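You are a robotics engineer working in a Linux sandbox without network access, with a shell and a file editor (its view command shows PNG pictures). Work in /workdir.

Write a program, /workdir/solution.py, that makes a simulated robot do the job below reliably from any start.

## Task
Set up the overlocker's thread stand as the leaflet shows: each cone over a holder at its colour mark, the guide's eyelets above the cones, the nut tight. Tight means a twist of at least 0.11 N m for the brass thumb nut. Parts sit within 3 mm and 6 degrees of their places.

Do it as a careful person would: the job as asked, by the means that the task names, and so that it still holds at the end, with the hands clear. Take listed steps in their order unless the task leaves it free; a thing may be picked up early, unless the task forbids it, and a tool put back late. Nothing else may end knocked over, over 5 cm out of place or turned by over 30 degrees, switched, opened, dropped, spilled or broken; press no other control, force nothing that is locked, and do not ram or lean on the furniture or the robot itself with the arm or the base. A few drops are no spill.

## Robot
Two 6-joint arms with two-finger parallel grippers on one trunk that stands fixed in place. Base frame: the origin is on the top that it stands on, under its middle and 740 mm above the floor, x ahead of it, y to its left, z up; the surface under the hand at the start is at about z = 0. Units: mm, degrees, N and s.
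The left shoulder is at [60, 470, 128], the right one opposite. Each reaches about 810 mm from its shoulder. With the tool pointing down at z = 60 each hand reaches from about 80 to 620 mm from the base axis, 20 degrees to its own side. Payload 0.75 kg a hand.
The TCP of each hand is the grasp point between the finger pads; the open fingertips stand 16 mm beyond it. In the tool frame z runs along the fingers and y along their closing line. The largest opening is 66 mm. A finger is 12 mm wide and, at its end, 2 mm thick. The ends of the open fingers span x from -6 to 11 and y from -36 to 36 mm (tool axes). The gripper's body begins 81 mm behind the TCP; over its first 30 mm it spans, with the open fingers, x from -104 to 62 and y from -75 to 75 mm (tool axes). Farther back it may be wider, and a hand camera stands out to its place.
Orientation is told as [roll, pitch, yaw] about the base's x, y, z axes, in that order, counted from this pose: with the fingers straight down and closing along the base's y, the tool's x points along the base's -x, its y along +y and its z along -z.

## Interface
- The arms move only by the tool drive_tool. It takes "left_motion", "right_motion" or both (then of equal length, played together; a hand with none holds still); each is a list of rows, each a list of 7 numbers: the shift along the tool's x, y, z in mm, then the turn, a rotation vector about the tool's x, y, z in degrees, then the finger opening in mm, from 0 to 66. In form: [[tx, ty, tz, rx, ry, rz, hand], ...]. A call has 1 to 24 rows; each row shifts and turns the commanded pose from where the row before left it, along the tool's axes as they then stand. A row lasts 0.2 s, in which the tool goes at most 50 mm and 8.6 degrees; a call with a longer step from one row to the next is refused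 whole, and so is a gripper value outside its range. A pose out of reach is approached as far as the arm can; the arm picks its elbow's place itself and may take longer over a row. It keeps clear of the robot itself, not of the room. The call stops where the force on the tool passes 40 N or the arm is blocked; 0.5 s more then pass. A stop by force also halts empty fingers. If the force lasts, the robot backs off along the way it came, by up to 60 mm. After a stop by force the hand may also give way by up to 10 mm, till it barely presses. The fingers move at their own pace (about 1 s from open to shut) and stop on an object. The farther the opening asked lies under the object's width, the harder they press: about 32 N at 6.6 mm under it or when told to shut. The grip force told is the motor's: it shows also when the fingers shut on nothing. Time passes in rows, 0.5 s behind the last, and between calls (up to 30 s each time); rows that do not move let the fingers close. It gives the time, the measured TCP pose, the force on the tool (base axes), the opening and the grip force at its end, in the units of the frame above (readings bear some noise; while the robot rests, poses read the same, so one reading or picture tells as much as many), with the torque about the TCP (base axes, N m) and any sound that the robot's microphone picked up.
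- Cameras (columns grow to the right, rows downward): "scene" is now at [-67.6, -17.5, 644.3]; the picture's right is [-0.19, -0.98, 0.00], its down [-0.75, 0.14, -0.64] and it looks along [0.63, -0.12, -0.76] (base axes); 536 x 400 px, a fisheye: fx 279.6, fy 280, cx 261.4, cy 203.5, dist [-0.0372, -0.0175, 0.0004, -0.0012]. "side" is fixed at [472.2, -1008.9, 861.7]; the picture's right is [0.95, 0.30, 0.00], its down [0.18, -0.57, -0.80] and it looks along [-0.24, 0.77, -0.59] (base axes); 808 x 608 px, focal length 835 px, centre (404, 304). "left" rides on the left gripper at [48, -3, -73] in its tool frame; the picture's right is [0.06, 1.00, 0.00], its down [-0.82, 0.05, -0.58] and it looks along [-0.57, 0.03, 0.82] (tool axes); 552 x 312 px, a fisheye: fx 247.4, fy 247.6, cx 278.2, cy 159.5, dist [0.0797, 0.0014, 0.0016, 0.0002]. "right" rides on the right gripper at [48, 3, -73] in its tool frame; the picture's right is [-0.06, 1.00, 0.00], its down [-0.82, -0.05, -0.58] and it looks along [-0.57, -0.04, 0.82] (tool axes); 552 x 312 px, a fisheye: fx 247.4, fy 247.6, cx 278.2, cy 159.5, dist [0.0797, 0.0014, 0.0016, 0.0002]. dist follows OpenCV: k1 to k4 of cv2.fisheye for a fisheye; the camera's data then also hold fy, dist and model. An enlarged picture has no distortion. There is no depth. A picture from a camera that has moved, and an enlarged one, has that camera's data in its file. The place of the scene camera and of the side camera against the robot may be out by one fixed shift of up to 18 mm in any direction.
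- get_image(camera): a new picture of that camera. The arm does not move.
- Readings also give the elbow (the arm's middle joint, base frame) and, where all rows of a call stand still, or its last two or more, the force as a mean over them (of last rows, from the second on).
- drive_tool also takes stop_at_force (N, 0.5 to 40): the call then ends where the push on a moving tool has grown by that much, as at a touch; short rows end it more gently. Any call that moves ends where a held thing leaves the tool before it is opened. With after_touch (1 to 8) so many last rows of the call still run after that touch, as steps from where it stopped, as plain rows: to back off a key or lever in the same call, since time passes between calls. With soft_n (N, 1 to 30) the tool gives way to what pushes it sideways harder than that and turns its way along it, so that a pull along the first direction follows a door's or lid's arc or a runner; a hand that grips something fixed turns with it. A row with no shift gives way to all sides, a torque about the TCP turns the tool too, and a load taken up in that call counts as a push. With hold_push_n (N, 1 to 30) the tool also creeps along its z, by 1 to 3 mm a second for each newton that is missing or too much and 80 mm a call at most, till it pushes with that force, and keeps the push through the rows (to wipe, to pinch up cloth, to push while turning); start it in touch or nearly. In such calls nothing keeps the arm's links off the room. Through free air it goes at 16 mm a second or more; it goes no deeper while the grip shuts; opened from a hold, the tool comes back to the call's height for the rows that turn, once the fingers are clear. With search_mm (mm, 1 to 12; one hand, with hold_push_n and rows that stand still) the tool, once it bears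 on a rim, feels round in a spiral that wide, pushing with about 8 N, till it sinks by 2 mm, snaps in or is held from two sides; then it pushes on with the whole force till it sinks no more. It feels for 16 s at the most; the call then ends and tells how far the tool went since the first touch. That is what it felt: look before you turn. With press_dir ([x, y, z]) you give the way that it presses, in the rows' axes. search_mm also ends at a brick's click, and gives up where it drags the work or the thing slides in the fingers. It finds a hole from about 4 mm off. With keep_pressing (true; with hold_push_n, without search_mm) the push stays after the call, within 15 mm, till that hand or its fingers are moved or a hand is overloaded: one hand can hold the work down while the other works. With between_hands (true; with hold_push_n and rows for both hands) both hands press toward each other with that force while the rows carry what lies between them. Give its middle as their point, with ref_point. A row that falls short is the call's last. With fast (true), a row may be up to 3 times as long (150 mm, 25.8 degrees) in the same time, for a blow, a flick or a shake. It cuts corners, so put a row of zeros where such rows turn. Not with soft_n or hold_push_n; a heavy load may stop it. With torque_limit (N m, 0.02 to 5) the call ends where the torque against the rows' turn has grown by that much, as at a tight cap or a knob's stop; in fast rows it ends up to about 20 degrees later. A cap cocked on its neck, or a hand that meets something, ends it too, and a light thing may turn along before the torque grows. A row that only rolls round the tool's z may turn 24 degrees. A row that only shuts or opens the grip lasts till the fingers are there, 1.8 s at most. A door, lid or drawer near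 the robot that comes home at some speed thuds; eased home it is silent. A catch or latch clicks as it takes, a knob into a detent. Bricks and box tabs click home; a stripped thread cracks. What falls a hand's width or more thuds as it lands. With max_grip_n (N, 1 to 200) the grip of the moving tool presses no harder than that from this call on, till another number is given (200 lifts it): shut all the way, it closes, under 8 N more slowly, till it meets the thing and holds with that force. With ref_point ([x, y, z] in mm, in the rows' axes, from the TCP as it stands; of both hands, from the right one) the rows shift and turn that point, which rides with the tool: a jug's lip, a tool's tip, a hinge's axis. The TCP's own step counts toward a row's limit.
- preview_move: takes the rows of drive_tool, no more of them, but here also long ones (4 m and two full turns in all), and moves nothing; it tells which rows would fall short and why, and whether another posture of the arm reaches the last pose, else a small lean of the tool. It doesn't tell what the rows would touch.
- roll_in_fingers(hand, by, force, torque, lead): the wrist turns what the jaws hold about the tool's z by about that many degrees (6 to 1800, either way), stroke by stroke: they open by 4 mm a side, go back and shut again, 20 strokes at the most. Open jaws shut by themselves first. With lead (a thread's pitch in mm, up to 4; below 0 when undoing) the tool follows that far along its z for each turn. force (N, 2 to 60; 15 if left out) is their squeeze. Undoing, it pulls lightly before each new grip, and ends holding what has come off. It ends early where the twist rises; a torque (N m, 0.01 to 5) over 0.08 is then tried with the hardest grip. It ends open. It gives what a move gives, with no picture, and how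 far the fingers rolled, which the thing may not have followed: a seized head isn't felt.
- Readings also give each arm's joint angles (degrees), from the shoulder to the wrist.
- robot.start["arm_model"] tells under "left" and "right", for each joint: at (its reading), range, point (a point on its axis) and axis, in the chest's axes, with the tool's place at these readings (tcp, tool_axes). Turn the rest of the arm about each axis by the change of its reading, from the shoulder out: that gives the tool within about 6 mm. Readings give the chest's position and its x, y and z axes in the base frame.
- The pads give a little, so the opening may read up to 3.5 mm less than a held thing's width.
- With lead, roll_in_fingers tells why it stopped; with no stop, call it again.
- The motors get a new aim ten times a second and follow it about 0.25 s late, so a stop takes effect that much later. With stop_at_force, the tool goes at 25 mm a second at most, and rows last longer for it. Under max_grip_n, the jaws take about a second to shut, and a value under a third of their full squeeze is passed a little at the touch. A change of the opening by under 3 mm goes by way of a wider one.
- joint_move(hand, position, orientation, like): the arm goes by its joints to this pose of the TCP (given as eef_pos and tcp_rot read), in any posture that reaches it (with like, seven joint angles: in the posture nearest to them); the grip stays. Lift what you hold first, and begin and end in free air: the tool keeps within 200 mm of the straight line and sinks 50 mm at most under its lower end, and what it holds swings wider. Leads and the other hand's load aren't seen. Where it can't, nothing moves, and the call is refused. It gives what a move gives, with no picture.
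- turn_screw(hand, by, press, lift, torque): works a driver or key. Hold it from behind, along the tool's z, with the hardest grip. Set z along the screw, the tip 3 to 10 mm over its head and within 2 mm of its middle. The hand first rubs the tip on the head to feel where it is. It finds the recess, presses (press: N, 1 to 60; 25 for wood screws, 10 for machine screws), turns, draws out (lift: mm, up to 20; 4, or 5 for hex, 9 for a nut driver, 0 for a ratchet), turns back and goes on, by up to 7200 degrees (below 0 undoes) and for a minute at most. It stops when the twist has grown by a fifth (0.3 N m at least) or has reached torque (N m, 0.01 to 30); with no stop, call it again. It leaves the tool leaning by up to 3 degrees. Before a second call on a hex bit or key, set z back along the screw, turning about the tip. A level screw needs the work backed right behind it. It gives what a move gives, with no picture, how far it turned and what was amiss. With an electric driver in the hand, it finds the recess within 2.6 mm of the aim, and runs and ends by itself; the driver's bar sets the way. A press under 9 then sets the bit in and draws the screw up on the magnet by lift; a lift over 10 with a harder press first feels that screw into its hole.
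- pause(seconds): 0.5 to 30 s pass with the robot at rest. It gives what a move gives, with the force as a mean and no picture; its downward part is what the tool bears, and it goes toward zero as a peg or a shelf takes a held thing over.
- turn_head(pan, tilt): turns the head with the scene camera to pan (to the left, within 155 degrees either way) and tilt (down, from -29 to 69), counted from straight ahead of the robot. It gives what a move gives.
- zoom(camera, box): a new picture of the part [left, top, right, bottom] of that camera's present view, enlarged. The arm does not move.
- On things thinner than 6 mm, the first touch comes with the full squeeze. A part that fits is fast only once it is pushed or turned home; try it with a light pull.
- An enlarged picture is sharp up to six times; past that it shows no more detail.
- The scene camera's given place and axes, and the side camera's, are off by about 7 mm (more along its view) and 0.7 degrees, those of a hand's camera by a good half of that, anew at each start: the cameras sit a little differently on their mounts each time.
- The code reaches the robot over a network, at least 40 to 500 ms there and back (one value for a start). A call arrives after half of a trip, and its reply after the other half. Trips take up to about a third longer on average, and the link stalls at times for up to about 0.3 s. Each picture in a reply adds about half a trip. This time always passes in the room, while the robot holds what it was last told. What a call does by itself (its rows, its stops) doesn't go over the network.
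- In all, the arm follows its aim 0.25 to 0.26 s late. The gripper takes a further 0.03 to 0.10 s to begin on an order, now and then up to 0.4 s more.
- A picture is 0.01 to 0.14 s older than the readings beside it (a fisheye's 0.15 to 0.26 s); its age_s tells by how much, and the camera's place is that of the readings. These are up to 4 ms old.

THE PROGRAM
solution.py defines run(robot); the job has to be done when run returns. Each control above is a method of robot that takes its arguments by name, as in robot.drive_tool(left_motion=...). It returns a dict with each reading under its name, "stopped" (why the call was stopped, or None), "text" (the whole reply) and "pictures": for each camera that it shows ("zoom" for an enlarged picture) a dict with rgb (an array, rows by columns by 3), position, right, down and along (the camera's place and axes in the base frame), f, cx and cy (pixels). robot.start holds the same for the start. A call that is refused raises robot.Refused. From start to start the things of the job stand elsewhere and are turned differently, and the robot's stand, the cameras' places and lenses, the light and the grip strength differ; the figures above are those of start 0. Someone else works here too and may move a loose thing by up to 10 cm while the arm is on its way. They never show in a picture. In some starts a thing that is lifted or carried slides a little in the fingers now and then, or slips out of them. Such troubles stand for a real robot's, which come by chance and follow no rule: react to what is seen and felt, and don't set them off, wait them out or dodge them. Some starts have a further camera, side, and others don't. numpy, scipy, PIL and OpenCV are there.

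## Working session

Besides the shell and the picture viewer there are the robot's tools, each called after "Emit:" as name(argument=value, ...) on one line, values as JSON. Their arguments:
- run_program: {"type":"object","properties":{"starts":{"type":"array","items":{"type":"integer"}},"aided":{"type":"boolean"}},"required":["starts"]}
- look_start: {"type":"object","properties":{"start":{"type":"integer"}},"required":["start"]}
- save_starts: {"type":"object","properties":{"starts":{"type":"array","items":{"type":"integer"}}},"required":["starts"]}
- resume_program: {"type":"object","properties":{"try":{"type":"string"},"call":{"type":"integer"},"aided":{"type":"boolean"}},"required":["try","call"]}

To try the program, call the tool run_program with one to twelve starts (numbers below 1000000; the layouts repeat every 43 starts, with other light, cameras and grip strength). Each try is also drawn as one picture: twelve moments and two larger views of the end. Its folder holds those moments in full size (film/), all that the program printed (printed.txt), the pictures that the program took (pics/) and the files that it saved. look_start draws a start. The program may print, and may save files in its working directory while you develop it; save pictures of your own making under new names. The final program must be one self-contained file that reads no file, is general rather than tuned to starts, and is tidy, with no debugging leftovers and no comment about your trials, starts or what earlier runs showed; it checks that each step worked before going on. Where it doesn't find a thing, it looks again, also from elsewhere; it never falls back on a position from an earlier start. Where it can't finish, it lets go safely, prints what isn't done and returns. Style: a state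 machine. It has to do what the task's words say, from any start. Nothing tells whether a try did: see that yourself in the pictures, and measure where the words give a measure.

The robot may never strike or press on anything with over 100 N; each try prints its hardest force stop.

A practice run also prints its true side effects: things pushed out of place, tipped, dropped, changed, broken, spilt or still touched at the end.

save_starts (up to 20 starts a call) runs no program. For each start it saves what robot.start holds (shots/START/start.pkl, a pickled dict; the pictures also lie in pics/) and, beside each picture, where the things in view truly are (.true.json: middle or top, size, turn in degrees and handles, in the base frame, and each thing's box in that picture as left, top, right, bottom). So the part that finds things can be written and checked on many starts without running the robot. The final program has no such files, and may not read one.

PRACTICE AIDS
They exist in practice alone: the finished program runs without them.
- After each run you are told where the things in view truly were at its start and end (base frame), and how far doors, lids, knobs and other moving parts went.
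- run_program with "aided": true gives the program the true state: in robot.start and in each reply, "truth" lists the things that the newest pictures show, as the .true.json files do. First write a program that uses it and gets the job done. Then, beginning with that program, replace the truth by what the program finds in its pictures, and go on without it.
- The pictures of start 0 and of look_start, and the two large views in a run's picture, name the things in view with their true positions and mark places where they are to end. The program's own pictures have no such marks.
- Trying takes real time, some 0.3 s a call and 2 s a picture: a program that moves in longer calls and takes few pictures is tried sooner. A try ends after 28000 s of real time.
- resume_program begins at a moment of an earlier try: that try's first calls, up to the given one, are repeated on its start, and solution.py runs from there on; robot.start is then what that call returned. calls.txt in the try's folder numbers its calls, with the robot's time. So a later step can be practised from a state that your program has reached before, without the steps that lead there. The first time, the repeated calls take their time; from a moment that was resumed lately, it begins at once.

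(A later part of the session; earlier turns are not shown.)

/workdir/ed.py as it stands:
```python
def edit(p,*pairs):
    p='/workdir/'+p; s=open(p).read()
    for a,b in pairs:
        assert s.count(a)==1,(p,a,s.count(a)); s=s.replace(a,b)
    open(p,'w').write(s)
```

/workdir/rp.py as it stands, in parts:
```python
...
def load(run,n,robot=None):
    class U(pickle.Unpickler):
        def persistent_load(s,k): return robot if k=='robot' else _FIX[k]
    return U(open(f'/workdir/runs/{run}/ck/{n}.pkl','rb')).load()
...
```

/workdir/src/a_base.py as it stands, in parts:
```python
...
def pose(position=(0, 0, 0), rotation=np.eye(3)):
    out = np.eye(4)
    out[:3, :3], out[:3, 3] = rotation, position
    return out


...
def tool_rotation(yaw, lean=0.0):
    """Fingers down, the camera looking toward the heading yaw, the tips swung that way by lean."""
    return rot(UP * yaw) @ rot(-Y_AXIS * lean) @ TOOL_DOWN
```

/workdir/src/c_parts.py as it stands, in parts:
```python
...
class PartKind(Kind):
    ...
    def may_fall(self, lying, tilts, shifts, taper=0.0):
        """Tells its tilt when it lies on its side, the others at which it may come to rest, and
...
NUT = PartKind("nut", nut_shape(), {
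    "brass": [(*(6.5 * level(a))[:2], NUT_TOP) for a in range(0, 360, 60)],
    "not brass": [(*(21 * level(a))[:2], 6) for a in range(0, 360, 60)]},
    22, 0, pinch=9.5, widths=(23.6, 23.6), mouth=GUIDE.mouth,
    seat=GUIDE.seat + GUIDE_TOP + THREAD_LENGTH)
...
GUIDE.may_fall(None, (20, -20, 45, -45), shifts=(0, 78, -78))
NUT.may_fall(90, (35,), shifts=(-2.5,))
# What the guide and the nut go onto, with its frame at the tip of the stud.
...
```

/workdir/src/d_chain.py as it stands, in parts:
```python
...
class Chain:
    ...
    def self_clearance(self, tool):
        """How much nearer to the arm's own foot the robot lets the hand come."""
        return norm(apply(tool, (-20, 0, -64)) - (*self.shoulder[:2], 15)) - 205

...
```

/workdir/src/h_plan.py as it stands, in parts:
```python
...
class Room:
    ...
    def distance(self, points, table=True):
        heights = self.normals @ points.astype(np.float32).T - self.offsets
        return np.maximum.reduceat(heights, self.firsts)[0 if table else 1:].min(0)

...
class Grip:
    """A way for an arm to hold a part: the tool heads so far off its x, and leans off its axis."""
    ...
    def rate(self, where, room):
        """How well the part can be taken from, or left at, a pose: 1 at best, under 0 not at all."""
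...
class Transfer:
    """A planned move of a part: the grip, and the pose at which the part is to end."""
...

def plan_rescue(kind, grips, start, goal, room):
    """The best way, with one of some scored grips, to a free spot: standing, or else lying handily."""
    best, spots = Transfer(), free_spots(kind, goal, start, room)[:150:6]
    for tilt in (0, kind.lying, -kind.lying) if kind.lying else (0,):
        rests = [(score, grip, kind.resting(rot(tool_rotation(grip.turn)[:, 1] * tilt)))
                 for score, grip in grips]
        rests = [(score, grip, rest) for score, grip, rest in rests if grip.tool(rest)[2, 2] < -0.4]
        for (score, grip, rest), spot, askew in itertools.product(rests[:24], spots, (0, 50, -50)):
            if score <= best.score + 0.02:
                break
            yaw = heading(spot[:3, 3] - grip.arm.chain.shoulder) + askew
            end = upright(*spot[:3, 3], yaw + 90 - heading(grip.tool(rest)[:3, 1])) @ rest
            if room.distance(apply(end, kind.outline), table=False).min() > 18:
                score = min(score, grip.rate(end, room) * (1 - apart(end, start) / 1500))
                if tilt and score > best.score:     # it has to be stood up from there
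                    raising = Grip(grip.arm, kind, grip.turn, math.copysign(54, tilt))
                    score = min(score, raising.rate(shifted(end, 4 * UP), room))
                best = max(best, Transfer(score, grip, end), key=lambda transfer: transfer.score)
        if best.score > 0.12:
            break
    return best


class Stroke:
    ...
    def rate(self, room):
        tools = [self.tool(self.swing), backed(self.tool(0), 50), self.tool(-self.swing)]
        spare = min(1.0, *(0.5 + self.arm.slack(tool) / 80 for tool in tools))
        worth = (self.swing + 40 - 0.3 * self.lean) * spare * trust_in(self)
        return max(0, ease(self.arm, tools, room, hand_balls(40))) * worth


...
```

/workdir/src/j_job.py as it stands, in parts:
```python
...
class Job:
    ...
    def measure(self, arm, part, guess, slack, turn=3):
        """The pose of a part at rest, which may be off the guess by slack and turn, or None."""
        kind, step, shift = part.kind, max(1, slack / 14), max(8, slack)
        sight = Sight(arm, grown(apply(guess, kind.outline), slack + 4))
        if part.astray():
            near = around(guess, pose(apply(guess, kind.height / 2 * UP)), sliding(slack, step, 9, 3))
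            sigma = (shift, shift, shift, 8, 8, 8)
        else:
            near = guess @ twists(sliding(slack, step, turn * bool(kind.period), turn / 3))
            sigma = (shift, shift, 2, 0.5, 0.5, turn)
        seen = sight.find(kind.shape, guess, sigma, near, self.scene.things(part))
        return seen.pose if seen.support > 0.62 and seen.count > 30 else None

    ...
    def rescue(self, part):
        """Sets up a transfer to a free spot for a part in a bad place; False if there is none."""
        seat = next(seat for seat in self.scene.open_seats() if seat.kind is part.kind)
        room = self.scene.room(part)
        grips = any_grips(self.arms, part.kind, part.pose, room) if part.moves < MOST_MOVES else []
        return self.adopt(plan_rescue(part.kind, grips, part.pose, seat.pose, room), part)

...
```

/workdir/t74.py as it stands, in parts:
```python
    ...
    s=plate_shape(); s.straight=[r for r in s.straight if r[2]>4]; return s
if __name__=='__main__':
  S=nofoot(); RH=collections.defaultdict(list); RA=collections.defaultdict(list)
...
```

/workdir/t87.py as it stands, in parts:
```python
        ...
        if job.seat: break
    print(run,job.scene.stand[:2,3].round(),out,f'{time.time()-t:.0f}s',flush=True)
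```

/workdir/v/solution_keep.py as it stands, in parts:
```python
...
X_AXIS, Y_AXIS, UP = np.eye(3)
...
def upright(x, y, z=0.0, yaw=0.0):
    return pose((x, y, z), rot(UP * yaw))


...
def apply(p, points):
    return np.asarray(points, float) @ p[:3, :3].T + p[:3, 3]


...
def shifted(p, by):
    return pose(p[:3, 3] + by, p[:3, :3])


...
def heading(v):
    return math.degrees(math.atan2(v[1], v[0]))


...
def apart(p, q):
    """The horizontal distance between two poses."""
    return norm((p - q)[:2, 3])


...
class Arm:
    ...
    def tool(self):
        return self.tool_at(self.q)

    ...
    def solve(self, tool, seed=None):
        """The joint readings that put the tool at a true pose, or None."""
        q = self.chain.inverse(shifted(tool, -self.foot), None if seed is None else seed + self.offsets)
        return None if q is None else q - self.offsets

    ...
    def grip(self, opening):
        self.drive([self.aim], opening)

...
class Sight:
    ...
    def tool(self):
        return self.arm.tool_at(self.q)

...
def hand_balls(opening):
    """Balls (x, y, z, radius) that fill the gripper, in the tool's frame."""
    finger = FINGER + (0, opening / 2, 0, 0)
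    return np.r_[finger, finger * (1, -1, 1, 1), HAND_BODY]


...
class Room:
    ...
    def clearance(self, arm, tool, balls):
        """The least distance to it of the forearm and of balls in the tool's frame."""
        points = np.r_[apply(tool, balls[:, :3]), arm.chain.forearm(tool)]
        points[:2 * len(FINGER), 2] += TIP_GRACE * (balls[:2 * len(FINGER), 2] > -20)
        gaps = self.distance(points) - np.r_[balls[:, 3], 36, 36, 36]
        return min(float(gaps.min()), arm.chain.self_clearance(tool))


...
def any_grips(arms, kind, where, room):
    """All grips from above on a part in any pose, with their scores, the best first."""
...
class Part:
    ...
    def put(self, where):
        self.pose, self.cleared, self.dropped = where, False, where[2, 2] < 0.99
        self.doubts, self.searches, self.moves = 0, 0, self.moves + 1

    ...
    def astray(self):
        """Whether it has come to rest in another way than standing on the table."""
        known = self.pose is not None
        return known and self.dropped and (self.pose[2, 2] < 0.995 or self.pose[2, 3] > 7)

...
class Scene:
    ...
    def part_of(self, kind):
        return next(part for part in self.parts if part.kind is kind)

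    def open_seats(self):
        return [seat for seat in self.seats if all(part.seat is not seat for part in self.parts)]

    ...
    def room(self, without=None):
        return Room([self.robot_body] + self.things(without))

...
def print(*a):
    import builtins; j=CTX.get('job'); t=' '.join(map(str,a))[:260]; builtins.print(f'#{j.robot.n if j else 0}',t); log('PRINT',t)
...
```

```bash
cd /workdir; awk '/^#565 /,/^#680 /' runs/056_start191/log.txt | cut -c1-190 | head -90; echo; grep -B14 -A3 "PRINT fetch" runs/056_start191/log.txt | cut -c1-190;  grep -B12 -A3 "PRINT" runs/056_start193/log.txt | cut -c1-190 | grep -v wind | head -70
```

```text
#565 t952 r1051 choose
#565 t952 r1051 turn_over
PRINT turn_over: the thread does not take the nut
#565 t952 r1051 recover
   move#568 l 1 [354. 120. 266.] err [ 0.1 -0.5 -0.4] slack 43 g 66.1
   move#569 l 1 [354. 120. 296.] err [0.2 0.  0.2] slack 25 g 66.1
#569 t958 r1055 survey
   move#570 l 3 [295. 520. 250.] err [-0.9 -0.6  1.6] slack 207 g 66.1
#572 t964 r1060 take_stock
#572 t964 r1060 choose
#572 t964 r1064 fetch NUT left lean 135 turn 135 from [351.  45. 202.] to [115. 128.  11.] RELAY axis [-0. -0. -1.] -> [ 0.86 -0.5  -0.  ] pinch [0.  0.  2.5]
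   move#574 l 3 [384.  78. 244.] err [ 1.4  2.5 -1. ] slack 36 g 66.1
   find#576 sNUT 0.84 n123 [ 0.71  0.68 -1.31  0.03  0.75  0.05]
   move#577 l 2 [356.  51. 215.] err [ 0.4 -2.1 -3.1] slack 56 g 45.9
   creep True calls 4 [-0.53 -1.26  4.72] -> [-0.16 -0.8   1.65]
   lower 1.7 [357.6  49.6 205.9] F [-16.3  12.8  -4.9] g 45.9
   move#584 l 1 [358.  49. 238.] err [-0.3  0.3 -1.6] slack 43 g 21.8
#584 t984 r1079 carry
   !! 585 drive_tool stopped in row 15 (left hand): the held thing left the tool; the commanded pose is now the measured one ['heard: thud']
PRINT carry: stopped in row 15 (left hand): the held thing left the tool; the commanded pose is now the measured one
#585 t990 r1087 recover
   move#591 l 1 [213.  76. 276.] err [-0.7 -0.6  0.2] slack 64 g 16.0
   move#592 l 1 [211.  75. 306.] err [-0.8 -0.8 -0.8] slack 44 g 65.5
#592 t998 r1092 survey
   move#593 l 3 [295. 520. 250.] err [-2.9 -1.   1.8] slack 208 g 65.5
#595 t1003 r1096 take_stock
   scene finds#600 NUT []
   scene fallen#604 NUT 2 0.92 [308.  17.  35.] axis [-0.03  0.02  1.  ]
#604 t1003 r1116 choose
#604 t1003 r1117 fetch NUT left lean -45 turn 165 from [308.  17.  35.] to [170. 150.   0.] RELAY axis [-0.03  0.02  1.  ] -> [0. 0. 1.] pinch [ 0.06 -0.05  9.07]
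   move#607 l 3 [261.  29.  87.] err [-0.5  1.2 -2.1] slack 190 g 65.5
   find#609 sNUT 0.51 n98 [  6.03   3.9   -4.39   2.18 -16.1    2.84]
   find#611 sNUT 0.81 n146 [ 10.5    2.15 -15.47   2.12  -0.47  -1.49]
#611 t1027 r1134 choose
#611 t1027 r1134 fetch NUT left lean -45 turn 195 from [319.  20.  19.] to [120. 175.   0.] RELAY axis [-0.04 -0.01  1.  ] -> [0. 0. 1.] pinch [0.08 0.03 9.06]
   move#613 l 3 [272.   6.  71.] err [-0.5  0.   0.5] slack 96 g 65.5
   find#615 sNUT 0.77 n112 [ 0.5  -0.97 -1.73  1.32  4.41  0.64]
   move#616 l 2 [313.  14.  41.] err [-0.6  1.5 -2.2] slack 94 g 45.6
   creep True calls 3 [-0.23  0.04  5.74] -> [0.04 0.14 0.18]
   lower 0.2 [312.6  16.1  32.7] F [  4.7 -22.8  -4.1] g 45.6
   move#622 l 1 [312.  17.  64.] err [ 0.2 -0.2 -4.1] slack 92 g 22.4
#622 t1042 r1147 carry
   !! 623 drive_tool stopped in row 4 (left hand): the force on the tool passed its limit at 46 N (the readings are from after the stop); the commanded pose is now the measured one []
PRINT carry: stopped in row 4 (left hand): the force on the tool passed its limit at 46 N (the readings are from after the stop); the commanded pose is now the measured one
#623 t1046 r1154 recover
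#626 t1049 r1157 set_aside
#626 t1049 r1157 carry
   !! 627 drive_tool stopped in row 3 (left hand): the force on the tool passed its limit at 59 N (the readings are from after the stop); the commanded pose is now the measured one []
PRINT carry: stopped in row 3 (left hand): the force on the tool passed its limit at 59 N (the readings are from after the stop); the commanded pose is now the measured one
#627 t1056 r1168 recover
#630 t1058 r1172 set_aside
#630 t1058 r1172 carry
   move#631 l 3 [ 96. 217.  35.] err [-0.8  2.1 -2.4] slack 211 g 22.4
#631 t1064 r1180 align
   find#633 sNUT 0.83 n110 [ 1.02 -0.13 -1.3  -1.74 -0.    0.03]
   stand False [0. 0. 0. 0. 0. 0.]
#635 t1066 r1187 set_down
   move#636 l 1 [ 97. 211.  28.] err [ 0.2 -1.4  0.2] slack 210 g 22.4
   lower 6.0 [-5.38 -1.97  6.78 -0.66  1.91  0.12] F [-3.2  9.7  4.1] g 22.4
   lower 6.0 [-3.38 -1.63  1.73 -0.39  0.85  0.12] F [-1.5 10.   3.9] g 22.4
   lower 6.0 [-2.59 -1.5   0.26 -0.15 -0.12  0.22] F [-2.3 12.  13.2] g 22.1
#639 t1073 r1194 release
   move#642 l 1 [101. 199.  31.] err [ 2.4 -0.2  0.7] slack 191 g 38.1
   move#643 l 1 [107. 174.  57.] err [ 1.7 -0.9  0.2] slack 162 g 66.1
#643 t1079 r1199 survey
   move#645 l 3 [295. 520. 250.] err [ 1.5 -1.  -0.4] slack 208 g 66.1
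#647 t1087 r1206 take_stock
#647 t1087 r1206 choose
#647 t1087 r1206 fetch NUT left lean 8 turn -165 from [ 95. 225.   0.] to [351.  45. 195.] 
   move#649 l 3 [ 94. 232.  74.] err [0.8 0.7 2.2] slack 353 g 66.1
   find#651 sNUT 0.79 n143 [-2.04 -1.9  -0.27  0.08 -0.26  0.  ]
   move#652 l 2 [ 97. 219.  27.] err [ 1.9 -1.5  0.1] slack 369 g 45.9
   creep True calls 2 [ 2.3  -5.2   7.95] -> [ 0.21 -0.43  1.06]
   lower 1.1 [ 96.8 222.1  20. ] F [ 0.2 -1.5  6.4] g 45.9
   move#657 l 1 [ 97. 222.  51.] err [-0.4  0.4 -2.3] slack 359 g 22.1
#657 t1104 r1220 carry
   move#659 l 3 [351.  45. 239.] err [-0.7  3.3  7.2] slack 36 g 22.1
#659 t1113 r1229 align
   find#661 sNUT 0.86 n98 [-0.13 -0.21  0.02 -0.23 -0.21  0.  ]
   stand True [ 0.29 -0.   -0.15  0.02 -0.06 -0.04]
   find#665 matenut 0.92 n240 [-0.23 -0.15  0.68  0.08  0.04  0.06]
#665 t1118 r1237 insert
   move#666 l 1 [351.  45. 238.] err [-0.1  1.   0.6] slack 36 g 22.1
   move#667 l 1 [350.  46. 231.] err [ 1.6 -0.6 -2.9] slack 42 g 22.1
   creep True calls 1 [0.92 0.45 4.01] -> [-0.5   0.43  1.83]
   lower 9.8 [  0.17   0.69 195.95   0.45  -1.5    0.26] F [-4.   7.1 -1.9] g 22.1
   lower 2.9 [ -0.69   0.11 194.14   0.33  -1.43   0.27] F [ 3.5 -5.1  8.6] g 22.1
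#670 t1125 r1243 release
   move#673 l 1 [350.  46. 234.] err [-0.1 -0.   0.3] slack 34 g 38.1
   move#674 l 1 [347.  49. 269.] err [-0.4 -0.2  0.4] slack 18 g 66.1

   move#279 r 1 [351.  36. 219.] err [0.2 0.6 3.1] slack 36 g 31.6
   move#280 r 1 [351.  18. 252.] err [-0.5 -0.2  1.5] slack 34 g 65.5
#280 t418 r499 check
   find#282 sGUIDE 0.81 n395 [-0.39  1.56  0.82 -0.02 -0.22  0.03]
   move#283 r 3 [ 295. -520.  250.] err [-0.8 -0.1  0.7] slack 204 g 65.5
   HEAD#286 guide 0.97 n637 [ 0.16  0.51  0.26  0.07 -0.04 -0.12]
#286 t426 r509 take_stock
#286 t426 r509 choose
#286 t426 r509 fetch NUT left lean 8 turn -255 from [ 95. 225.   0.] to [351.  45. 195.] 
   move#288 l 3 [ 94. 232.  74.] err [-0.2 -0.6  1.3] slack 350 g 65.8
   find#290 sNUT 0.86 n154 [ 0.28 -1.9  -0.7  -0.28 -0.02  0.  ]
   move#291 l 2 [ 95. 223.  27.] err [ 1.9  0.1 -0.2] slack 373 g 45.9
   creep True calls 2 [ 2.35 -3.59  7.68] -> [ 0.11 -0.76  1.09]
   lower 1.1 [ 94.8 226.4  19. ] F [ 2.1 -0.5  8. ] g 45.9
PRINT fetch: the fingers miss the nut
#295 t442 r521 recover
   move#300 l 1 [ 94. 229.  39.] err [ 0.3 -1.8  1.4] slack 366 g 16.0
   move#301 l 1 [ 94. 231.  70.] err [ 0.  -1.2  0.1] slack 354 g 65.8
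   move#76 l 3 [ 61. 232.  32.] err [-1.3 -1.6  1.4] slack 427 g 22.4
#76 t126 r163 align
   find#78 sNUT 0.66 n96 [ 0.83  0.69 -1.37  1.18 -1.3   1.51]
   find#80 sNUT 0.59 n84 [ 0.45  0.46 -0.86 -9.06 17.01 -3.13]
   stand False [0. 0. 0. 0. 0. 0.]
#82 t131 r173 set_down
   move#83 l 1 [ 59. 229.  24.] err [-1.2 -1.1  0.6] slack 429 g 22.4
   lower 6.0 [-9.86 -7.33 -0.73  0.59 -0.12  0.23] F [3.4 2.9 9.9] g 22.1
   lower 6.0 [-9.07 -6.69  0.57  1.36 -0.49  1.12] F [-2.   2.3 22.5] g 21.8
#85 t136 r179 release
   move#88 l 1 [ 48. 241.  30.] err [-1.3 -0.8  0.4] slack 425 g 38.0
   !! 89 drive_tool None ["left hand out of reach, approached as far as the arm can: row 3 (row 3: the arm would meet the robot's body; short by 12.0 mm and 0.0 degrees)"]
PRINT release: the left arm falls short
#90 t142 r185 recover
   move#93 l 1 [ 21. 259.  52.] err [  9.9  -9.2 -10.7] slack 417 g 65.9
   move#94 l 1 [ 11. 265.  58.] err [ 10.  -10.1 -11. ] slack 410 g 65.9
--
   move#507 r 1 [247. -58. 261.] err [-0.1 -0.8  0.7] slack 64 g 66.0
#507 t951 r1048 straighten
   move#508 r 3 [ 295. -520.  250.] err [-0.2  1.   1.4] slack 204 g 66.0
   move#510 l 3 [250.  23. 250.] err [0.9 0.3 1.7] slack 22 g 66.0
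   stand True [ 0.14  0.02 -0.06  0.02 -0.02 -0.  ]
   move#514 l 1 [244.  23. 196.] err [-0.9 -0.4 -0.4] slack 53 g 66.0
   move#519 l 1 [250.  23. 196.] err [ 0.8 -0.   0.4] slack 50 g 65.5
   move#525 l 1 [251.  23. 216.] err [ 0.2 -0.2 -0.4] slack 41 g 31.2
   move#526 l 1 [252.  22. 251.] err [-0.1  0.5 -1. ] slack 24 g 66.0
   find#528 sGUIDE 0.90 n495 [ 0.46  0.02  0.04 -0.   -0.14  0.18]
#528 t986 r1081 choose
#528 t986 r1081 turn_over
PRINT turn_over: the thread does not take the nut
#528 t986 r1081 recover
   move#531 l 1 [251.  23. 270.] err [-0.3  0.5 -1.3] slack 14 g 66.0
   move#532 l 1 [245.  37. 299.] err [ 0.6 -1.9 -6. ] slack 9 g 66.0
--
   move#589 l 1 [ 70. 228.  30.] err [-0.2 -0.9 -0.5] slack 232 g 38.7
   move#590 l 1 [ 71. 204.  56.] err [-0.8  0.1 -0.4] slack 205 g 65.8
#590 t1110 r1220 survey
   move#592 l 3 [295. 520. 250.] err [ 1.1 -2.1  0.1] slack 199 g 65.8
#594 t1119 r1230 take_stock
#594 t1119 r1230 choose
#594 t1119 r1230 fetch NUT left lean 16 turn 15 from [ 70. 250.   0.] to [250. -52. 195.] 
   move#596 l 3 [ 69. 266.  72.] err [-1.3  0.4 -0.9] slack 407 g 65.8
   find#598 sNUT 0.86 n156 [ 0.19 -0.82  0.47  0.03  0.14  0.  ]
   move#599 l 2 [ 69. 247.  28.] err [-0.2  0.5 -0.4] slack 425 g 45.8
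   creep True calls 2 [ 0.21 -3.7   7.83] -> [-0.24 -1.43  2.29]
   lower 2.3 [ 68.4 251.4  19.9] F [ 1.  -1.   8.5] g 45.8
PRINT fetch: the fingers miss the nut
#603 t1135 r1244 recover
   move#608 l 1 [ 68. 258.  39.] err [ 0.9 -0.9  0.6] slack 421 g 16.0
   move#609 l 1 [ 68. 265.  68.] err [ 0.1 -0.3  0.2] slack 409 g 66.0
--
   move#816 l 3 [250.  23. 250.] err [ 0.6 -0.8  0.7] slack 21 g 66.0
   stand True [-0.16 -0.04 -0.16  0.01  0.02  0.02]
   move#820 l 1 [250.  23. 196.] err [0.7 0.7 1. ] slack 51 g 66.0
   move#826 l 1 [251.  23. 216.] err [-0.2  0.3  0.5] slack 43 g 31.2
   move#827 l 1 [251.  24. 252.] err [-0.3  0.5  1.6] slack 25 g 66.0
   find#829 sGUIDE 0.75 n424 [ 0.91 -0.77  1.47  0.28 -0.39  0.07]
#829 t1598 r1761 check_nut
   find#831 sNUT 0.79 n132 [-0.34  0.29 -1.41 -0.33  0.07  0.  ]
#831 t1599 r1764 choose
#831 t1599 r1764 finish
   move#832 l 3 [295. 520. 250.] err [ 0.8 -0.9  0.8] slack 198 g 66.0
#832 t1604 r1767 report
PRINT The thread stand is set up.
PRINT end t1604 calls 832 seated 4 troubles {'release': 1, 'turn_over': 1, 'fetch': 1}
```

```bash
cd /workdir; cat > t88.py <<'E'
from rp import *
np.set_printoptions(precision=1,suppress=True,linewidth=170)
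for n in (611,622,623,627):
    try: job,st=load('056_start191',n)
    except Exception as e: print(n,e); continue
    a=job.arms[0]; print(n,st,a.q,a.tool[:3,3],a.tool[:3,2],'F',a.reply['left_ft_force'],'clear',job.scene.room(job.part).clearance(a,a.tool,hand_balls(23)),'self',a.chain.self_clearance(a.tool))
    print(a.reply['text'][:600])
E
python3 t88.py; ls runs/056_start191/ck | sort -n | tr '\n' ' '; cat src/d_chain.py; grep -A22 "PRINT fetch: the fingers miss" runs/056_start191/log.txt runs/056_start193/log.txt -h | cut -c1-150
```

```text
611 fetch [ 81.8  19.8 104.4 -57.7  51.  -73.5] [260.4  29.4  85.1] [ 0.7 -0.2 -0.7] F [-3.7, 11.3, 3.6] clear 19.6048583984375 self 255.5899873816001
time: 1026.7
left_eef_pos: [255.7, 30.4, 81.9]
left_tcp_rot: [3.8, 45.6, 169.9]
left_ft_force: [-3.7, 11.3, 3.6]
left_mean force: [-3.24, 12.52, 2.51]
left_torque: [0.21, -0.04, 0.33]
left_opening: 65.5
left_finger_force: 0.1
left_joint angles: [81.8, 19.8, 0.0, 104.5, -57.7, 50.9, -73.6]
left_elbow: [82.9, 314.0, 390.1]
right_eef_pos: [301.6, -520.6, 255.4]
right_tcp_rot: [-3.2, -2.3, -9.3]
right_ft_force: [1.0, 0.7, 0.2]
right_mean force: [0.19, 0.1, 0.08]
right_torque: [-0.02, 0.0, 0.02]
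right_opening: 65.5
right_finger_force: 0.0
right_joint angles: [-9.3, -22.5, 0.0, 107.4, -3.2, 92.9, -0
622 [Errno 2] No such file or directory: '/workdir/runs/056_start191/ck/622.pkl'
623 recover [ 76.3  35.7  79.3 -44.7  72.9 -71.2] [309.4  24.2  65.8] [ 0.7  0.2 -0.7] F [0.6, 6.0, -6.0] clear -0.16156005859375 self 303.1354811036923
time: 1046.5
left_eef_pos: [307.0, 24.7, 62.2]
left_tcp_rot: [0.2, 42.2, -164.2]
left_ft_force: [0.6, 6.0, -6.0]
left_torque: [-0.11, -0.18, 0.07]
left_opening: 22.4
left_finger_force: 32.4
left_joint angles: [76.3, 35.7, 0.0, 79.3, -44.7, 72.9, -71.2]
left_elbow: [113.0, 252.9, 337.1]
right_eef_pos: [301.7, -520.5, 255.5]
right_tcp_rot: [-3.2, -2.3, -9.3]
right_ft_force: [0.0, 0.2, -0.1]
right_torque: [-0.05, 0.04, 0.03]
right_opening: 65.5
right_finger_force: 0.1
right_joint angles: [-9.3, -22.6, 0.0, 107.4, -3.2, 92.9, -0.2]
right_elbow: [1.2, -459.9, 428.2]
left joints allow a turn about t
627 recover [ 76.5  34.5  81.  -45.8  71.2 -69.4] [309.2  24.   68.7] [ 0.7  0.2 -0.7] F [2.2, 4.2, -4.6] clear 0.8749313354492188 self 302.1833258189813
time: 1055.5
left_eef_pos: [306.7, 24.5, 65.1]
left_tcp_rot: [2.8, 42.6, -162.8]
left_ft_force: [2.2, 4.2, -4.6]
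left_torque: [0.09, -0.09, 0.25]
left_opening: 22.7
left_finger_force: 32.8
left_joint angles: [76.4, 34.5, 0.0, 81.0, -45.8, 71.2, -69.4]
left_elbow: [110.9, 257.0, 340.9]
right_eef_pos: [301.2, -520.6, 255.2]
right_tcp_rot: [-3.1, -2.2, -9.3]
right_ft_force: [0.2, 0.0, 0.5]
right_torque: [-0.09, -0.03, -0.03]
right_opening: 65.5
right_finger_force: 0.1
right_joint angles: [-9.3, -22.6, 0.0, 107.5, -3.1, 92.9, -0.2]
right_elbow: [1.2, -459.9, 428.2]
left joints allow a turn about t
62.pkl 74.pkl 91.pkl 95.pkl 110.pkl 124.pkl 135.pkl 155.pkl 161.pkl 172.pkl 187.pkl 193.pkl 207.pkl 236.pkl 280.pkl 286.pkl 295.pkl 306.pkl 319.pkl 338.pkl 344.pkl 364.pkl 452.pkl 472.pkl 545.pkl 565.pkl 572.pkl 585.pkl 604.pkl 611.pkl 623.pkl 627.pkl 631.pkl 647.pkl 659.pkl 674.pkl 680.pkl 700.pkl 788.pkl 808.pkl 881.pkl 901.pkl 908.pkl 919.pkl 936.pkl 948.pkl 962.pkl 974.pkl 988.pkl 999.pkl 1020.pkl 1026.pkl 1114.pkl 1134.pkl 1167.pkl 1184.pkl # ---------------------------------------------------------------------------------- the arms

JOINTS = [0, 1, 3, 4, 5, 6]     # the third of the seven readings is no joint
ELBOW_STRAIGHT = 11.3           # the elbow's reading at the arm's full stretch


class Chain:
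    """The kinematics of one arm."""

    def __init__(self, model, chest):
        self.zero = np.array(model["at"], float)[JOINTS]
        self.limits = np.array(model["range"], float)[JOINTS]
        self.points = apply(chest, np.array(model["point"])[JOINTS])
        self.axes = unit(np.array(model["axis"])[JOINTS] @ chest[:3, :3].T)
        axes = Rotation.from_matrix(np.array(model["tool_axes"]).T).as_matrix()
        self.tool = chest @ pose(model["tcp"], axes)
        self.shoulder, elbow, wrist = self.points[[1, 2, 4]]
        self.stretch = norm(elbow - self.shoulder) + norm(wrist - elbow)
        self.wrist = apply(inv(self.tool), wrist)
        self.skew = np.array([np.cross(np.eye(3), axis) for axis in self.axes])

    def frames(self, q):
        """The tool's pose, and a point on each joint's axis and that axis."""
        angles = np.radians(q - self.zero)[:, None, None]
        turns = np.eye(3) + np.sin(angles) * self.skew + (1 - np.cos(angles)) * self.skew @ self.skew
        rotation, shift, points, axes = np.eye(3), np.zeros(3), [], []
        for turn, point, axis in zip(turns, self.points, self.axes):
            points.append(rotation @ point + shift)
            axes.append(rotation @ axis)
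            rotation = rotation @ turn
            shift = points[-1] - rotation @ point
        return pose(shift, rotation) @ self.tool, np.array(points), np.array(axes)

    def forward(self, q):
        return self.frames(q)[0]

    def jacobian(self, q):
        """The tool's pose, and its shift (mm) and turn (degrees) for a degree of each joint."""
        tool, points, axes = self.frames(q)
        return tool, np.c_[np.radians(np.cross(axes, tool[:3, 3] - points)), axes].T

    def slack(self, tool):
        """How far the arm is from its full stretch with the tool at this pose."""
        return self.stretch - norm(apply(tool, self.wrist) - self.shoulder)

    def spare(self, q):
        """How far the joints are from the ends of their ranges."""
        return np.minimum(q - self.limits[:, 0], self.limits[:, 1] - q).min()

    def self_clearance(self, tool):
        """How much nearer to the arm's own foot the robot lets the hand come."""
        return norm(apply(tool, (-20, 0, -64)) - (*self.shoulder[:2], 15)) - 205

    def forearm(self, tool):
        """Points along the forearm with the tool at this pose."""
        wrist = apply(tool, self.wrist)
        back = self.shoulder - wrist
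        rise = math.sqrt(max(0, self.stretch ** 2 - back @ back))
        elbow = (back + rise * unit(UP - unit(back) * unit(back)[2])) / 2
        return wrist + np.outer((0.17, 0.34, 0.51), elbow)

    def posture(self, tool):
        """Rough joint angles for a tool pose, with the elbow up."""
        out = apply(tool, self.wrist) - self.shoulder
        bend = 2 * math.degrees(math.acos(min(1.0, norm(out) / self.stretch)))
        upper = math.degrees(math.atan2(norm(out[:2]), out[2])) - bend / 2
        pitch = math.degrees(math.atan2(tool[:3, 2] @ level(heading(out)), tool[2, 2])) % 360
        side = math.copysign(1, self.shoulder[1])
        return vec(-side * heading(out), upper - ELBOW_STRAIGHT, bend + ELBOW_STRAIGHT, 0,
                   max(15, pitch - upper - bend), side * wrap(heading(-tool[:3, 0]) - heading(out)))

    def inverse(self, target, seed=None):
        """The joint angles near seed that give a tool pose, or None."""
        q = self.posture(target) if seed is None else np.array(seed, float)
        for _ in range(30 if self.slack(target) > 0 else 0):
            tool, jacobian = self.jacobian(q)
            miss = np.r_[target[:3, 3] - tool[:3, 3], rotvec(target[:3, :3] @ tool[:3, :3].T)]
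            if np.abs(miss).max() < 2e-3:
                return q
            step = np.linalg.solve(jacobian.T @ jacobian + 1e-5 * np.eye(6), jacobian.T @ miss)
            q += step * min(1.0, 20 / np.abs(step).max())
            q[2] = max(q[2], ELBOW_STRAIGHT + 0.5)
        return None


def read_tool(reply, hand):
    turn = Rotation.from_euler("xyz", reply[hand + "_tcp_rot"], degrees=True).as_matrix()
    return pose(reply[hand + "_eef_pos"], turn @ TOOL_DOWN)


PRINT fetch: the fingers miss the nut
#295 t442 r521 recover
   move#300 l 1 [ 94. 229.  39.] err [ 0.3 -1.8  1.4] slack 366 g 16.0
   move#301 l 1 [ 94. 231.  70.] err [ 0.  -1.2  0.1] slack 354 g 65.8
#301 t449 r527 survey
   move#302 l 3 [295. 520. 250.] err [-1.  -1.2 -0. ] slack 207 g 65.8
#304 t455 r533 take_stock
   head misses nut [ 94.95 226.92]
   scene finds#306 NUT [(0.93, 111.0, 288.0, 0.0, 57)]
#306 t455 r538 choose
#306 t455 r538 fetch NUT left lean 8 turn -131 from [111. 288.   0.] to [351.  45. 195.] 
   move#308 l 3 [109. 295.  74.] err [-2.1 -0.1 -0.5] slack 398 g 65.8
   find#310 sNUT 0.85 n153 [ 0.75  0.09 -0.72  0.17 -0.13  0.  ]
   move#311 l 2 [113. 284.  27.] err [ 0.5 -0.3  1.2] slack 424 g 45.9
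   creep True calls 3 [ 1.71 -4.94  9.02] -> [-0.02 -0.75  1.83]
   lower 1.8 [110.6 288.7  18.5] F [1.2 1.7 7.3] g 45.9
   move#317 l 1 [111. 289.  50.] err [-0.1 -2.1  2.2] slack 405 g 22.7
#317 t474 r553 carry
   move#319 l 3 [351.  46. 238.] err [-1.9  0.8  6.2] slack 32 g 22.7
#319 t483 r565 align
   find#321 sNUT 0.84 n102 [-0.06 -0.2   0.09  0.14 -0.12  0.  ]
   stand True [-0.35  0.95  0.38  0.05  0.06  0.06]
   find#325 matenut 0.93 n258 [ 0.31 -0.24  0.61  0.18  0.3  -0.17]
--
PRINT fetch: the fingers miss the nut
#603 t1135 r1244 recover
   move#608 l 1 [ 68. 258.  39.] err [ 0.9 -0.9  0.6] slack 421 g 16.0
   move#609 l 1 [ 68. 265.  68.] err [ 0.1 -0.3  0.2] slack 409 g 66.0
#609 t1143 r1251 survey
   move#610 l 3 [295. 520. 250.] err [-0.1 -1.1  0.6] slack 198 g 66.0
#612 t1150 r1257 take_stock
   head misses nut [ 69.16 249.99]
   scene finds#614 NUT [(0.98, 73.0, 184.0, 0.0, 57)]
#614 t1150 r1262 choose
#614 t1150 r1262 fetch NUT left lean 16 turn -175 from [ 73. 184.   0.] to [250. -52. 195.] 
   move#617 l 3 [ 81. 199.  72.] err [0.1 0.8 0.4] slack 343 g 66.0
   find#619 sNUT 0.85 n155 [ 0.39  0.06  0.41  0.04 -0.04  0.  ]
   move#620 l 2 [ 74. 183.  28.] err [ 1.5  0.2 -0.3] slack 355 g 46.0
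   creep True calls 1 [ 2.17 -2.98  7.83] -> [ 0.95 -1.37  3.31]
   lower 3.3 [ 74.1 185.9  19.9] F [2.4 0.2 6.9] g 46.0
   move#624 l 1 [ 74. 186.  51.] err [ 0.4  0.2 -0.4] slack 344 g 22.8
#624 t1170 r1276 carry
   move#626 l 3 [249. -51. 238.] err [1.1 1.3 0.7] slack 23 g 22.8
#626 t1179 r1285 align
   find#628 sNUT 0.97 n106 [-0.38 -0.1  -0.16  0.26 -0.03  0.  ]
   stand True [-0.9   0.1   0.24  0.    0.07  0.07]
   find#632 matenut 0.90 n196 [ 0.15 -0.79 -0.17  0.56  0.27  0.5 ]
```

```bash
cd /workdir; cat > t89.py <<'E'
from rp import *
np.set_printoptions(precision=2,suppress=True,linewidth=170)
for run,n in (('056_start197',121),('056_start195',609)):
    job,st=load(run,n); nut=job.scene.part_of(NUT); room=job.scene.room(nut)
    print(run,nut.pose[:3,3],nut.pose[:3,2])
    grips=any_grips(job.arms,NUT,nut.pose,room)
    for s,g in grips:
        if abs(g.lean)<=66 and (s>0 or g.arm.hand=='left') and abs((nut.pose[:3,:3]@tool_rotation(g.turn,g.lean))[2,1])<.15:
            t=g.tool(nut.pose); q=g.arm.solve(t)
            print(f'  {s:.2f}',g.arm.hand,g.turn,g.lean,'q',q,'clear',round(room.clearance(g.arm,t,hand_balls(g.opening)),1))
print(job.arms[0].chain.limits)
E
python3 t89.py; grep -n "def tool_rotation" -A8 src/a_base.py
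```

```text
056_start197 [216.19 279.64  11.4 ] [ 0.63 -0.77  0.  ]
  0.55 left 255 63 q [ 50.89  12.5  122.19  -0.76  72.24   2.17] clear 13.1
  0.51 left 255 54 q [ 50.87  18.83 116.47  -0.74  80.63   2.15] clear 12.9
  -0.20 left 75 -36 q [  50.86   30.74  106.5    -0.7    96.59 -177.87] clear -8.5
  -0.24 left 75 -45 q [  50.87   24.53  111.56   -0.72   88.75 -177.86] clear 7.2
  -0.29 left 75 -54 q [  50.89   18.22  117.     -0.73   80.61 -177.84] clear 11.7
  -0.33 left 75 -63 q [  50.91   11.9   122.75   -0.75   72.19 -177.82] clear 12.2
  -0.42 left 255 36 q [ 50.85  31.33 106.03  -0.71  96.56   2.12] clear -20.6
  -0.46 left 255 45 q [ 50.86  25.13 111.06  -0.73  88.74   2.13] clear -7.1
056_start195 [315.2 278.6  11.4] [ 0.8 -0.6  0. ]
  0.55 left 75 63 q [ 35.6   22.94 104.27   3.08  78.32  -0.27] clear 13.1
  0.37 left 75 54 q [35.6  29.08 97.53  3.08 87.93 -0.26] clear 8.8
  -0.20 left 255 -36 q [ 35.61  40.87  85.45   3.07 106.13 179.75] clear 1.5
  -0.24 left 255 -45 q [ 35.61  34.7   91.63   3.08  97.11 179.74] clear 10.2
  -0.29 left 255 -54 q [ 35.61  28.51  98.15   3.08  87.79 179.74] clear 11.7
  -0.33 left 255 -63 q [ 35.6   22.38 104.91   3.08  78.16 179.74] clear 12.2
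  -0.42 left 75 36 q [ 35.61  41.44  84.89   3.07 106.2   -0.26] clear -22.4
  -0.46 left 75 45 q [35.6  35.28 91.04  3.07 97.22 -0.26] clear -13.1
[[-175.  175.]
 [-104.   70.]
 [   2.  178.]
 [-175.  175.]
 [-105.  126.]
 [-175.  175.]]
109:def tool_rotation(yaw, lean=0.0):
110-    """Fingers down, the camera looking toward the heading yaw, the tips swung that way by lean."""
111-    return rot(UP * yaw) @ rot(-Y_AXIS * lean) @ TOOL_DOWN
112-
113-
```

```bash
cd /workdir; python3 - <<'E'
from ed import edit
edit('src/h_plan.py',
('''            end = upright(*spot[:3, 3], yaw + 90 - heading(grip.tool(rest)[:3, 1])) @ rest
            if room.distance(apply(end, kind.outline), table=False).min() > 18:
                score = min(score, grip.rate(end, room) * (1 - apart(end, start) / 1500))
                if tilt and score > best.score:     # it has to be stood up from there
                    raising = Grip(grip.arm, kind, grip.turn, math.copysign(54, tilt))
                    score = min(score, raising.rate(shifted(end, 4 * UP), room))
                best = max(best, Transfer(score, grip, end), key=lambda transfer: transfer.score)
        if best.score > 0.12:
            break
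    return best
''','''            standing = upright(*spot[:3, 3], yaw + 90 - heading(grip.tool(rest)[:3, 1]))
            end = standing @ rest
            if room.distance(apply(end, kind.outline), table=False).min() > 18:
                score = min(score, grip.rate(end, room) * (1 - apart(end, start) / 1500))
                if tilt and score > best.score:
                    score = min(score, 0.7 * raising_score(grip, tilt, end, standing, room))
                best = max(best, Transfer(score, grip, end), key=lambda transfer: transfer.score)
        if best.score > 0.12:
            break
    return best
'''),
('''def plan_rescue(kind, grips, start, goal, room):
''','''def raising_score(grip, tilt, lying, standing, room):
    """How well a part that was laid down with a grip, and by a tilt, can be stood up on the spot."""
    grips = [Grip(grip.arm, grip.kind, grip.turn, math.copysign(lean, tilt)) for lean in (45, 54)]
    return max(min(g.rate(shifted(lying, 2 * UP), room), g.rate(standing, room)) for g in grips)


def plan_rescue(kind, grips, start, goal, room):
'''))
edit('src/c_parts.py',('NUT.may_fall(90, (35,), shifts=(-2.5,))','NUT.may_fall(90, (35,), shifts=(-2.5, -1))'))
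edit('src/j_job.py',('sigma = (shift, shift, shift, 8, 8, 8)','sigma = (shift, shift, shift, 8, 8, 8 if kind.period else 0.3)'))
E
./build.sh; cat > t90.py <<'E'
from rp import *
import time
def chain(job,part):
    out=[]; t=time.time()
    for i in range(7):
        seat=next(s for s in job.scene.open_seats() if s.kind is part.kind)
        if not part.astray(): break
        if not job.rescue(part): out.append('FAIL'); break
        g=job.grip; room=job.scene.room(part)
        out.append(f"{g.arm.hand[0]}{g.lean} p{g.pinch[2]:.0f} {g.rate(part.pose,room):.2f}/{g.rate(job.goal,room):.2f} ->{job.goal[:3,3].round().astype(int).tolist()} z{job.goal[2,2]:.0f}")
        part.put(job.goal)
    return out,f'{time.time()-t:.0f}s'
if __name__=='__main__':
  for run,n in (('056_start197',121),('056_start195',609),('056_start197',62),('056_start195',555),('056_start215',62),('056_start193',62)):
    job,st=load(run,n); nut=job.scene.part_of(NUT)
    print(run,n,chain(job,nut),flush=True)
E
python3 t90.py; head -40 t80.py; ls -t t7*.py t8*.py | head -20; grep -l "rescue" t*.py
```

```text
056_start197 121 (['l54 p8 0.51/0.13 ->[220, 275, 0] z1'], '1s')
056_start195 609 (['l54 p8 0.18/0.13 ->[320, 275, 0] z1'], '2s')
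056_start197 62 (['l144 p3 0.45/0.22 ->[65, 204, 11] z0', 'l54 p8 0.24/0.13 ->[70, 225, 0] z1'], '6s')
056_start195 555 (['FAIL'], '5s')
056_start215 62 (['l144 p3 0.05/0.22 ->[65, 204, 11] z0', 'l90 p8 0.43/0.89 ->[65, 104, 11] z0', 'l45 p8 0.30/0.28 ->[70, 100, 0] z1'], '11s')
056_start193 62 (['FAIL'], '4s')
from rp import *
from rp import _FIX
from lv import views
import time,copy
def tinted(v,white,tint):
    t=copy.copy(v); m=cv2.GaussianBlur(np.float32(likeness(v.tones-24,white,tint)),(0,0),2)
    t.tones=np.dstack([50+200*np.minimum(m*3,1)]*3).astype(np.float32); return t
def polish(shape,v,tv,best,covers,ends,mode):
    sg=(25,25,25,12,12,12)
    for _ in range(3):
        w=best.pose; starts=[w]
        for end in ends:
            p=pose(apply(w,end))
            starts+=[p@twist(np.r_[0,0,0,s*20*a])@inv(p)@w for a in np.eye(3) for s in (1,-1)]
        fits=[]
        for s in starts:
            s=fit(shape,[tv],s,sg,covers,mode).pose
            fits.append(fit(shape,[v],s,sg,covers,(10,5,2.5,2)))
        new=max(fits,key=lambda f:f.support*(f.count>20))
        if new.support<best.support+.03: break
        best=new
    return best
for run,lo,hi in (('039_start57',504,518),('039_start57',374,386),('039_start48',667,681)):
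    ck=max(c for c in cks(run) if c<=lo); job,_=load(run,ck); room=job.scene.room(); kind=CONES['teal']; P=pictures(run); sc=job.scene
    known=[sc.robot_body]+sc.things()[len(sc.fixtures):]
    masks=[(Silhouette().add(s,edges=False),a) for s,a in known]+[*sc.fixtures.values()]
    for d in views(run):
        if 'eye' in d and lo<d['n']<=hi:
            f=_FIX[d['name'][1:]]; v=View(loadpic(P[d['n']])); back=inv(d['cam'])
            px=v.rgb.reshape(-1,3); white=np.median(px[px.sum(1)>np.percentile(px.sum(1),85)],0); tv=tinted(v,white,'teal')
            cov=[(s,back@a) for s,a in masks]
            if d['eye']!='scene': cov+=[(finger_solids(66),inv([a for a in job.arms if a.hand==d['eye']][0].mount))]
            o=f"{run} {d['n']} {d['name'][-6:]} {d['support']:.2f}"
            for mode,c in (((50,30,16),cov),((50,30,16),cov[len(known):])):
                t=time.time(); b=polish(f.shape,v,tv,Fit(back@d['pose'],0),c,apply(f.rest,[0*UP,kind.spine]),mode); p=d['cam']@b.pose@f.rest
                o+=f" | {b.support:.2f} n{b.count} {p[:3,3].round()} {p[:3,2]} {time.time()-t:.1f}s"
            print(o)
t89.py
t88.py
t87.py
t86.py
t85.py
t84.py
t83.py
t82.py
t81.py
t80.py
t79.py
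t78.py
t77.py
t76.py
t75.py
t74.py
t73.py
t72.py
t71.py
t70.py
t50.py
t51.py
t87.py
t90.py
```

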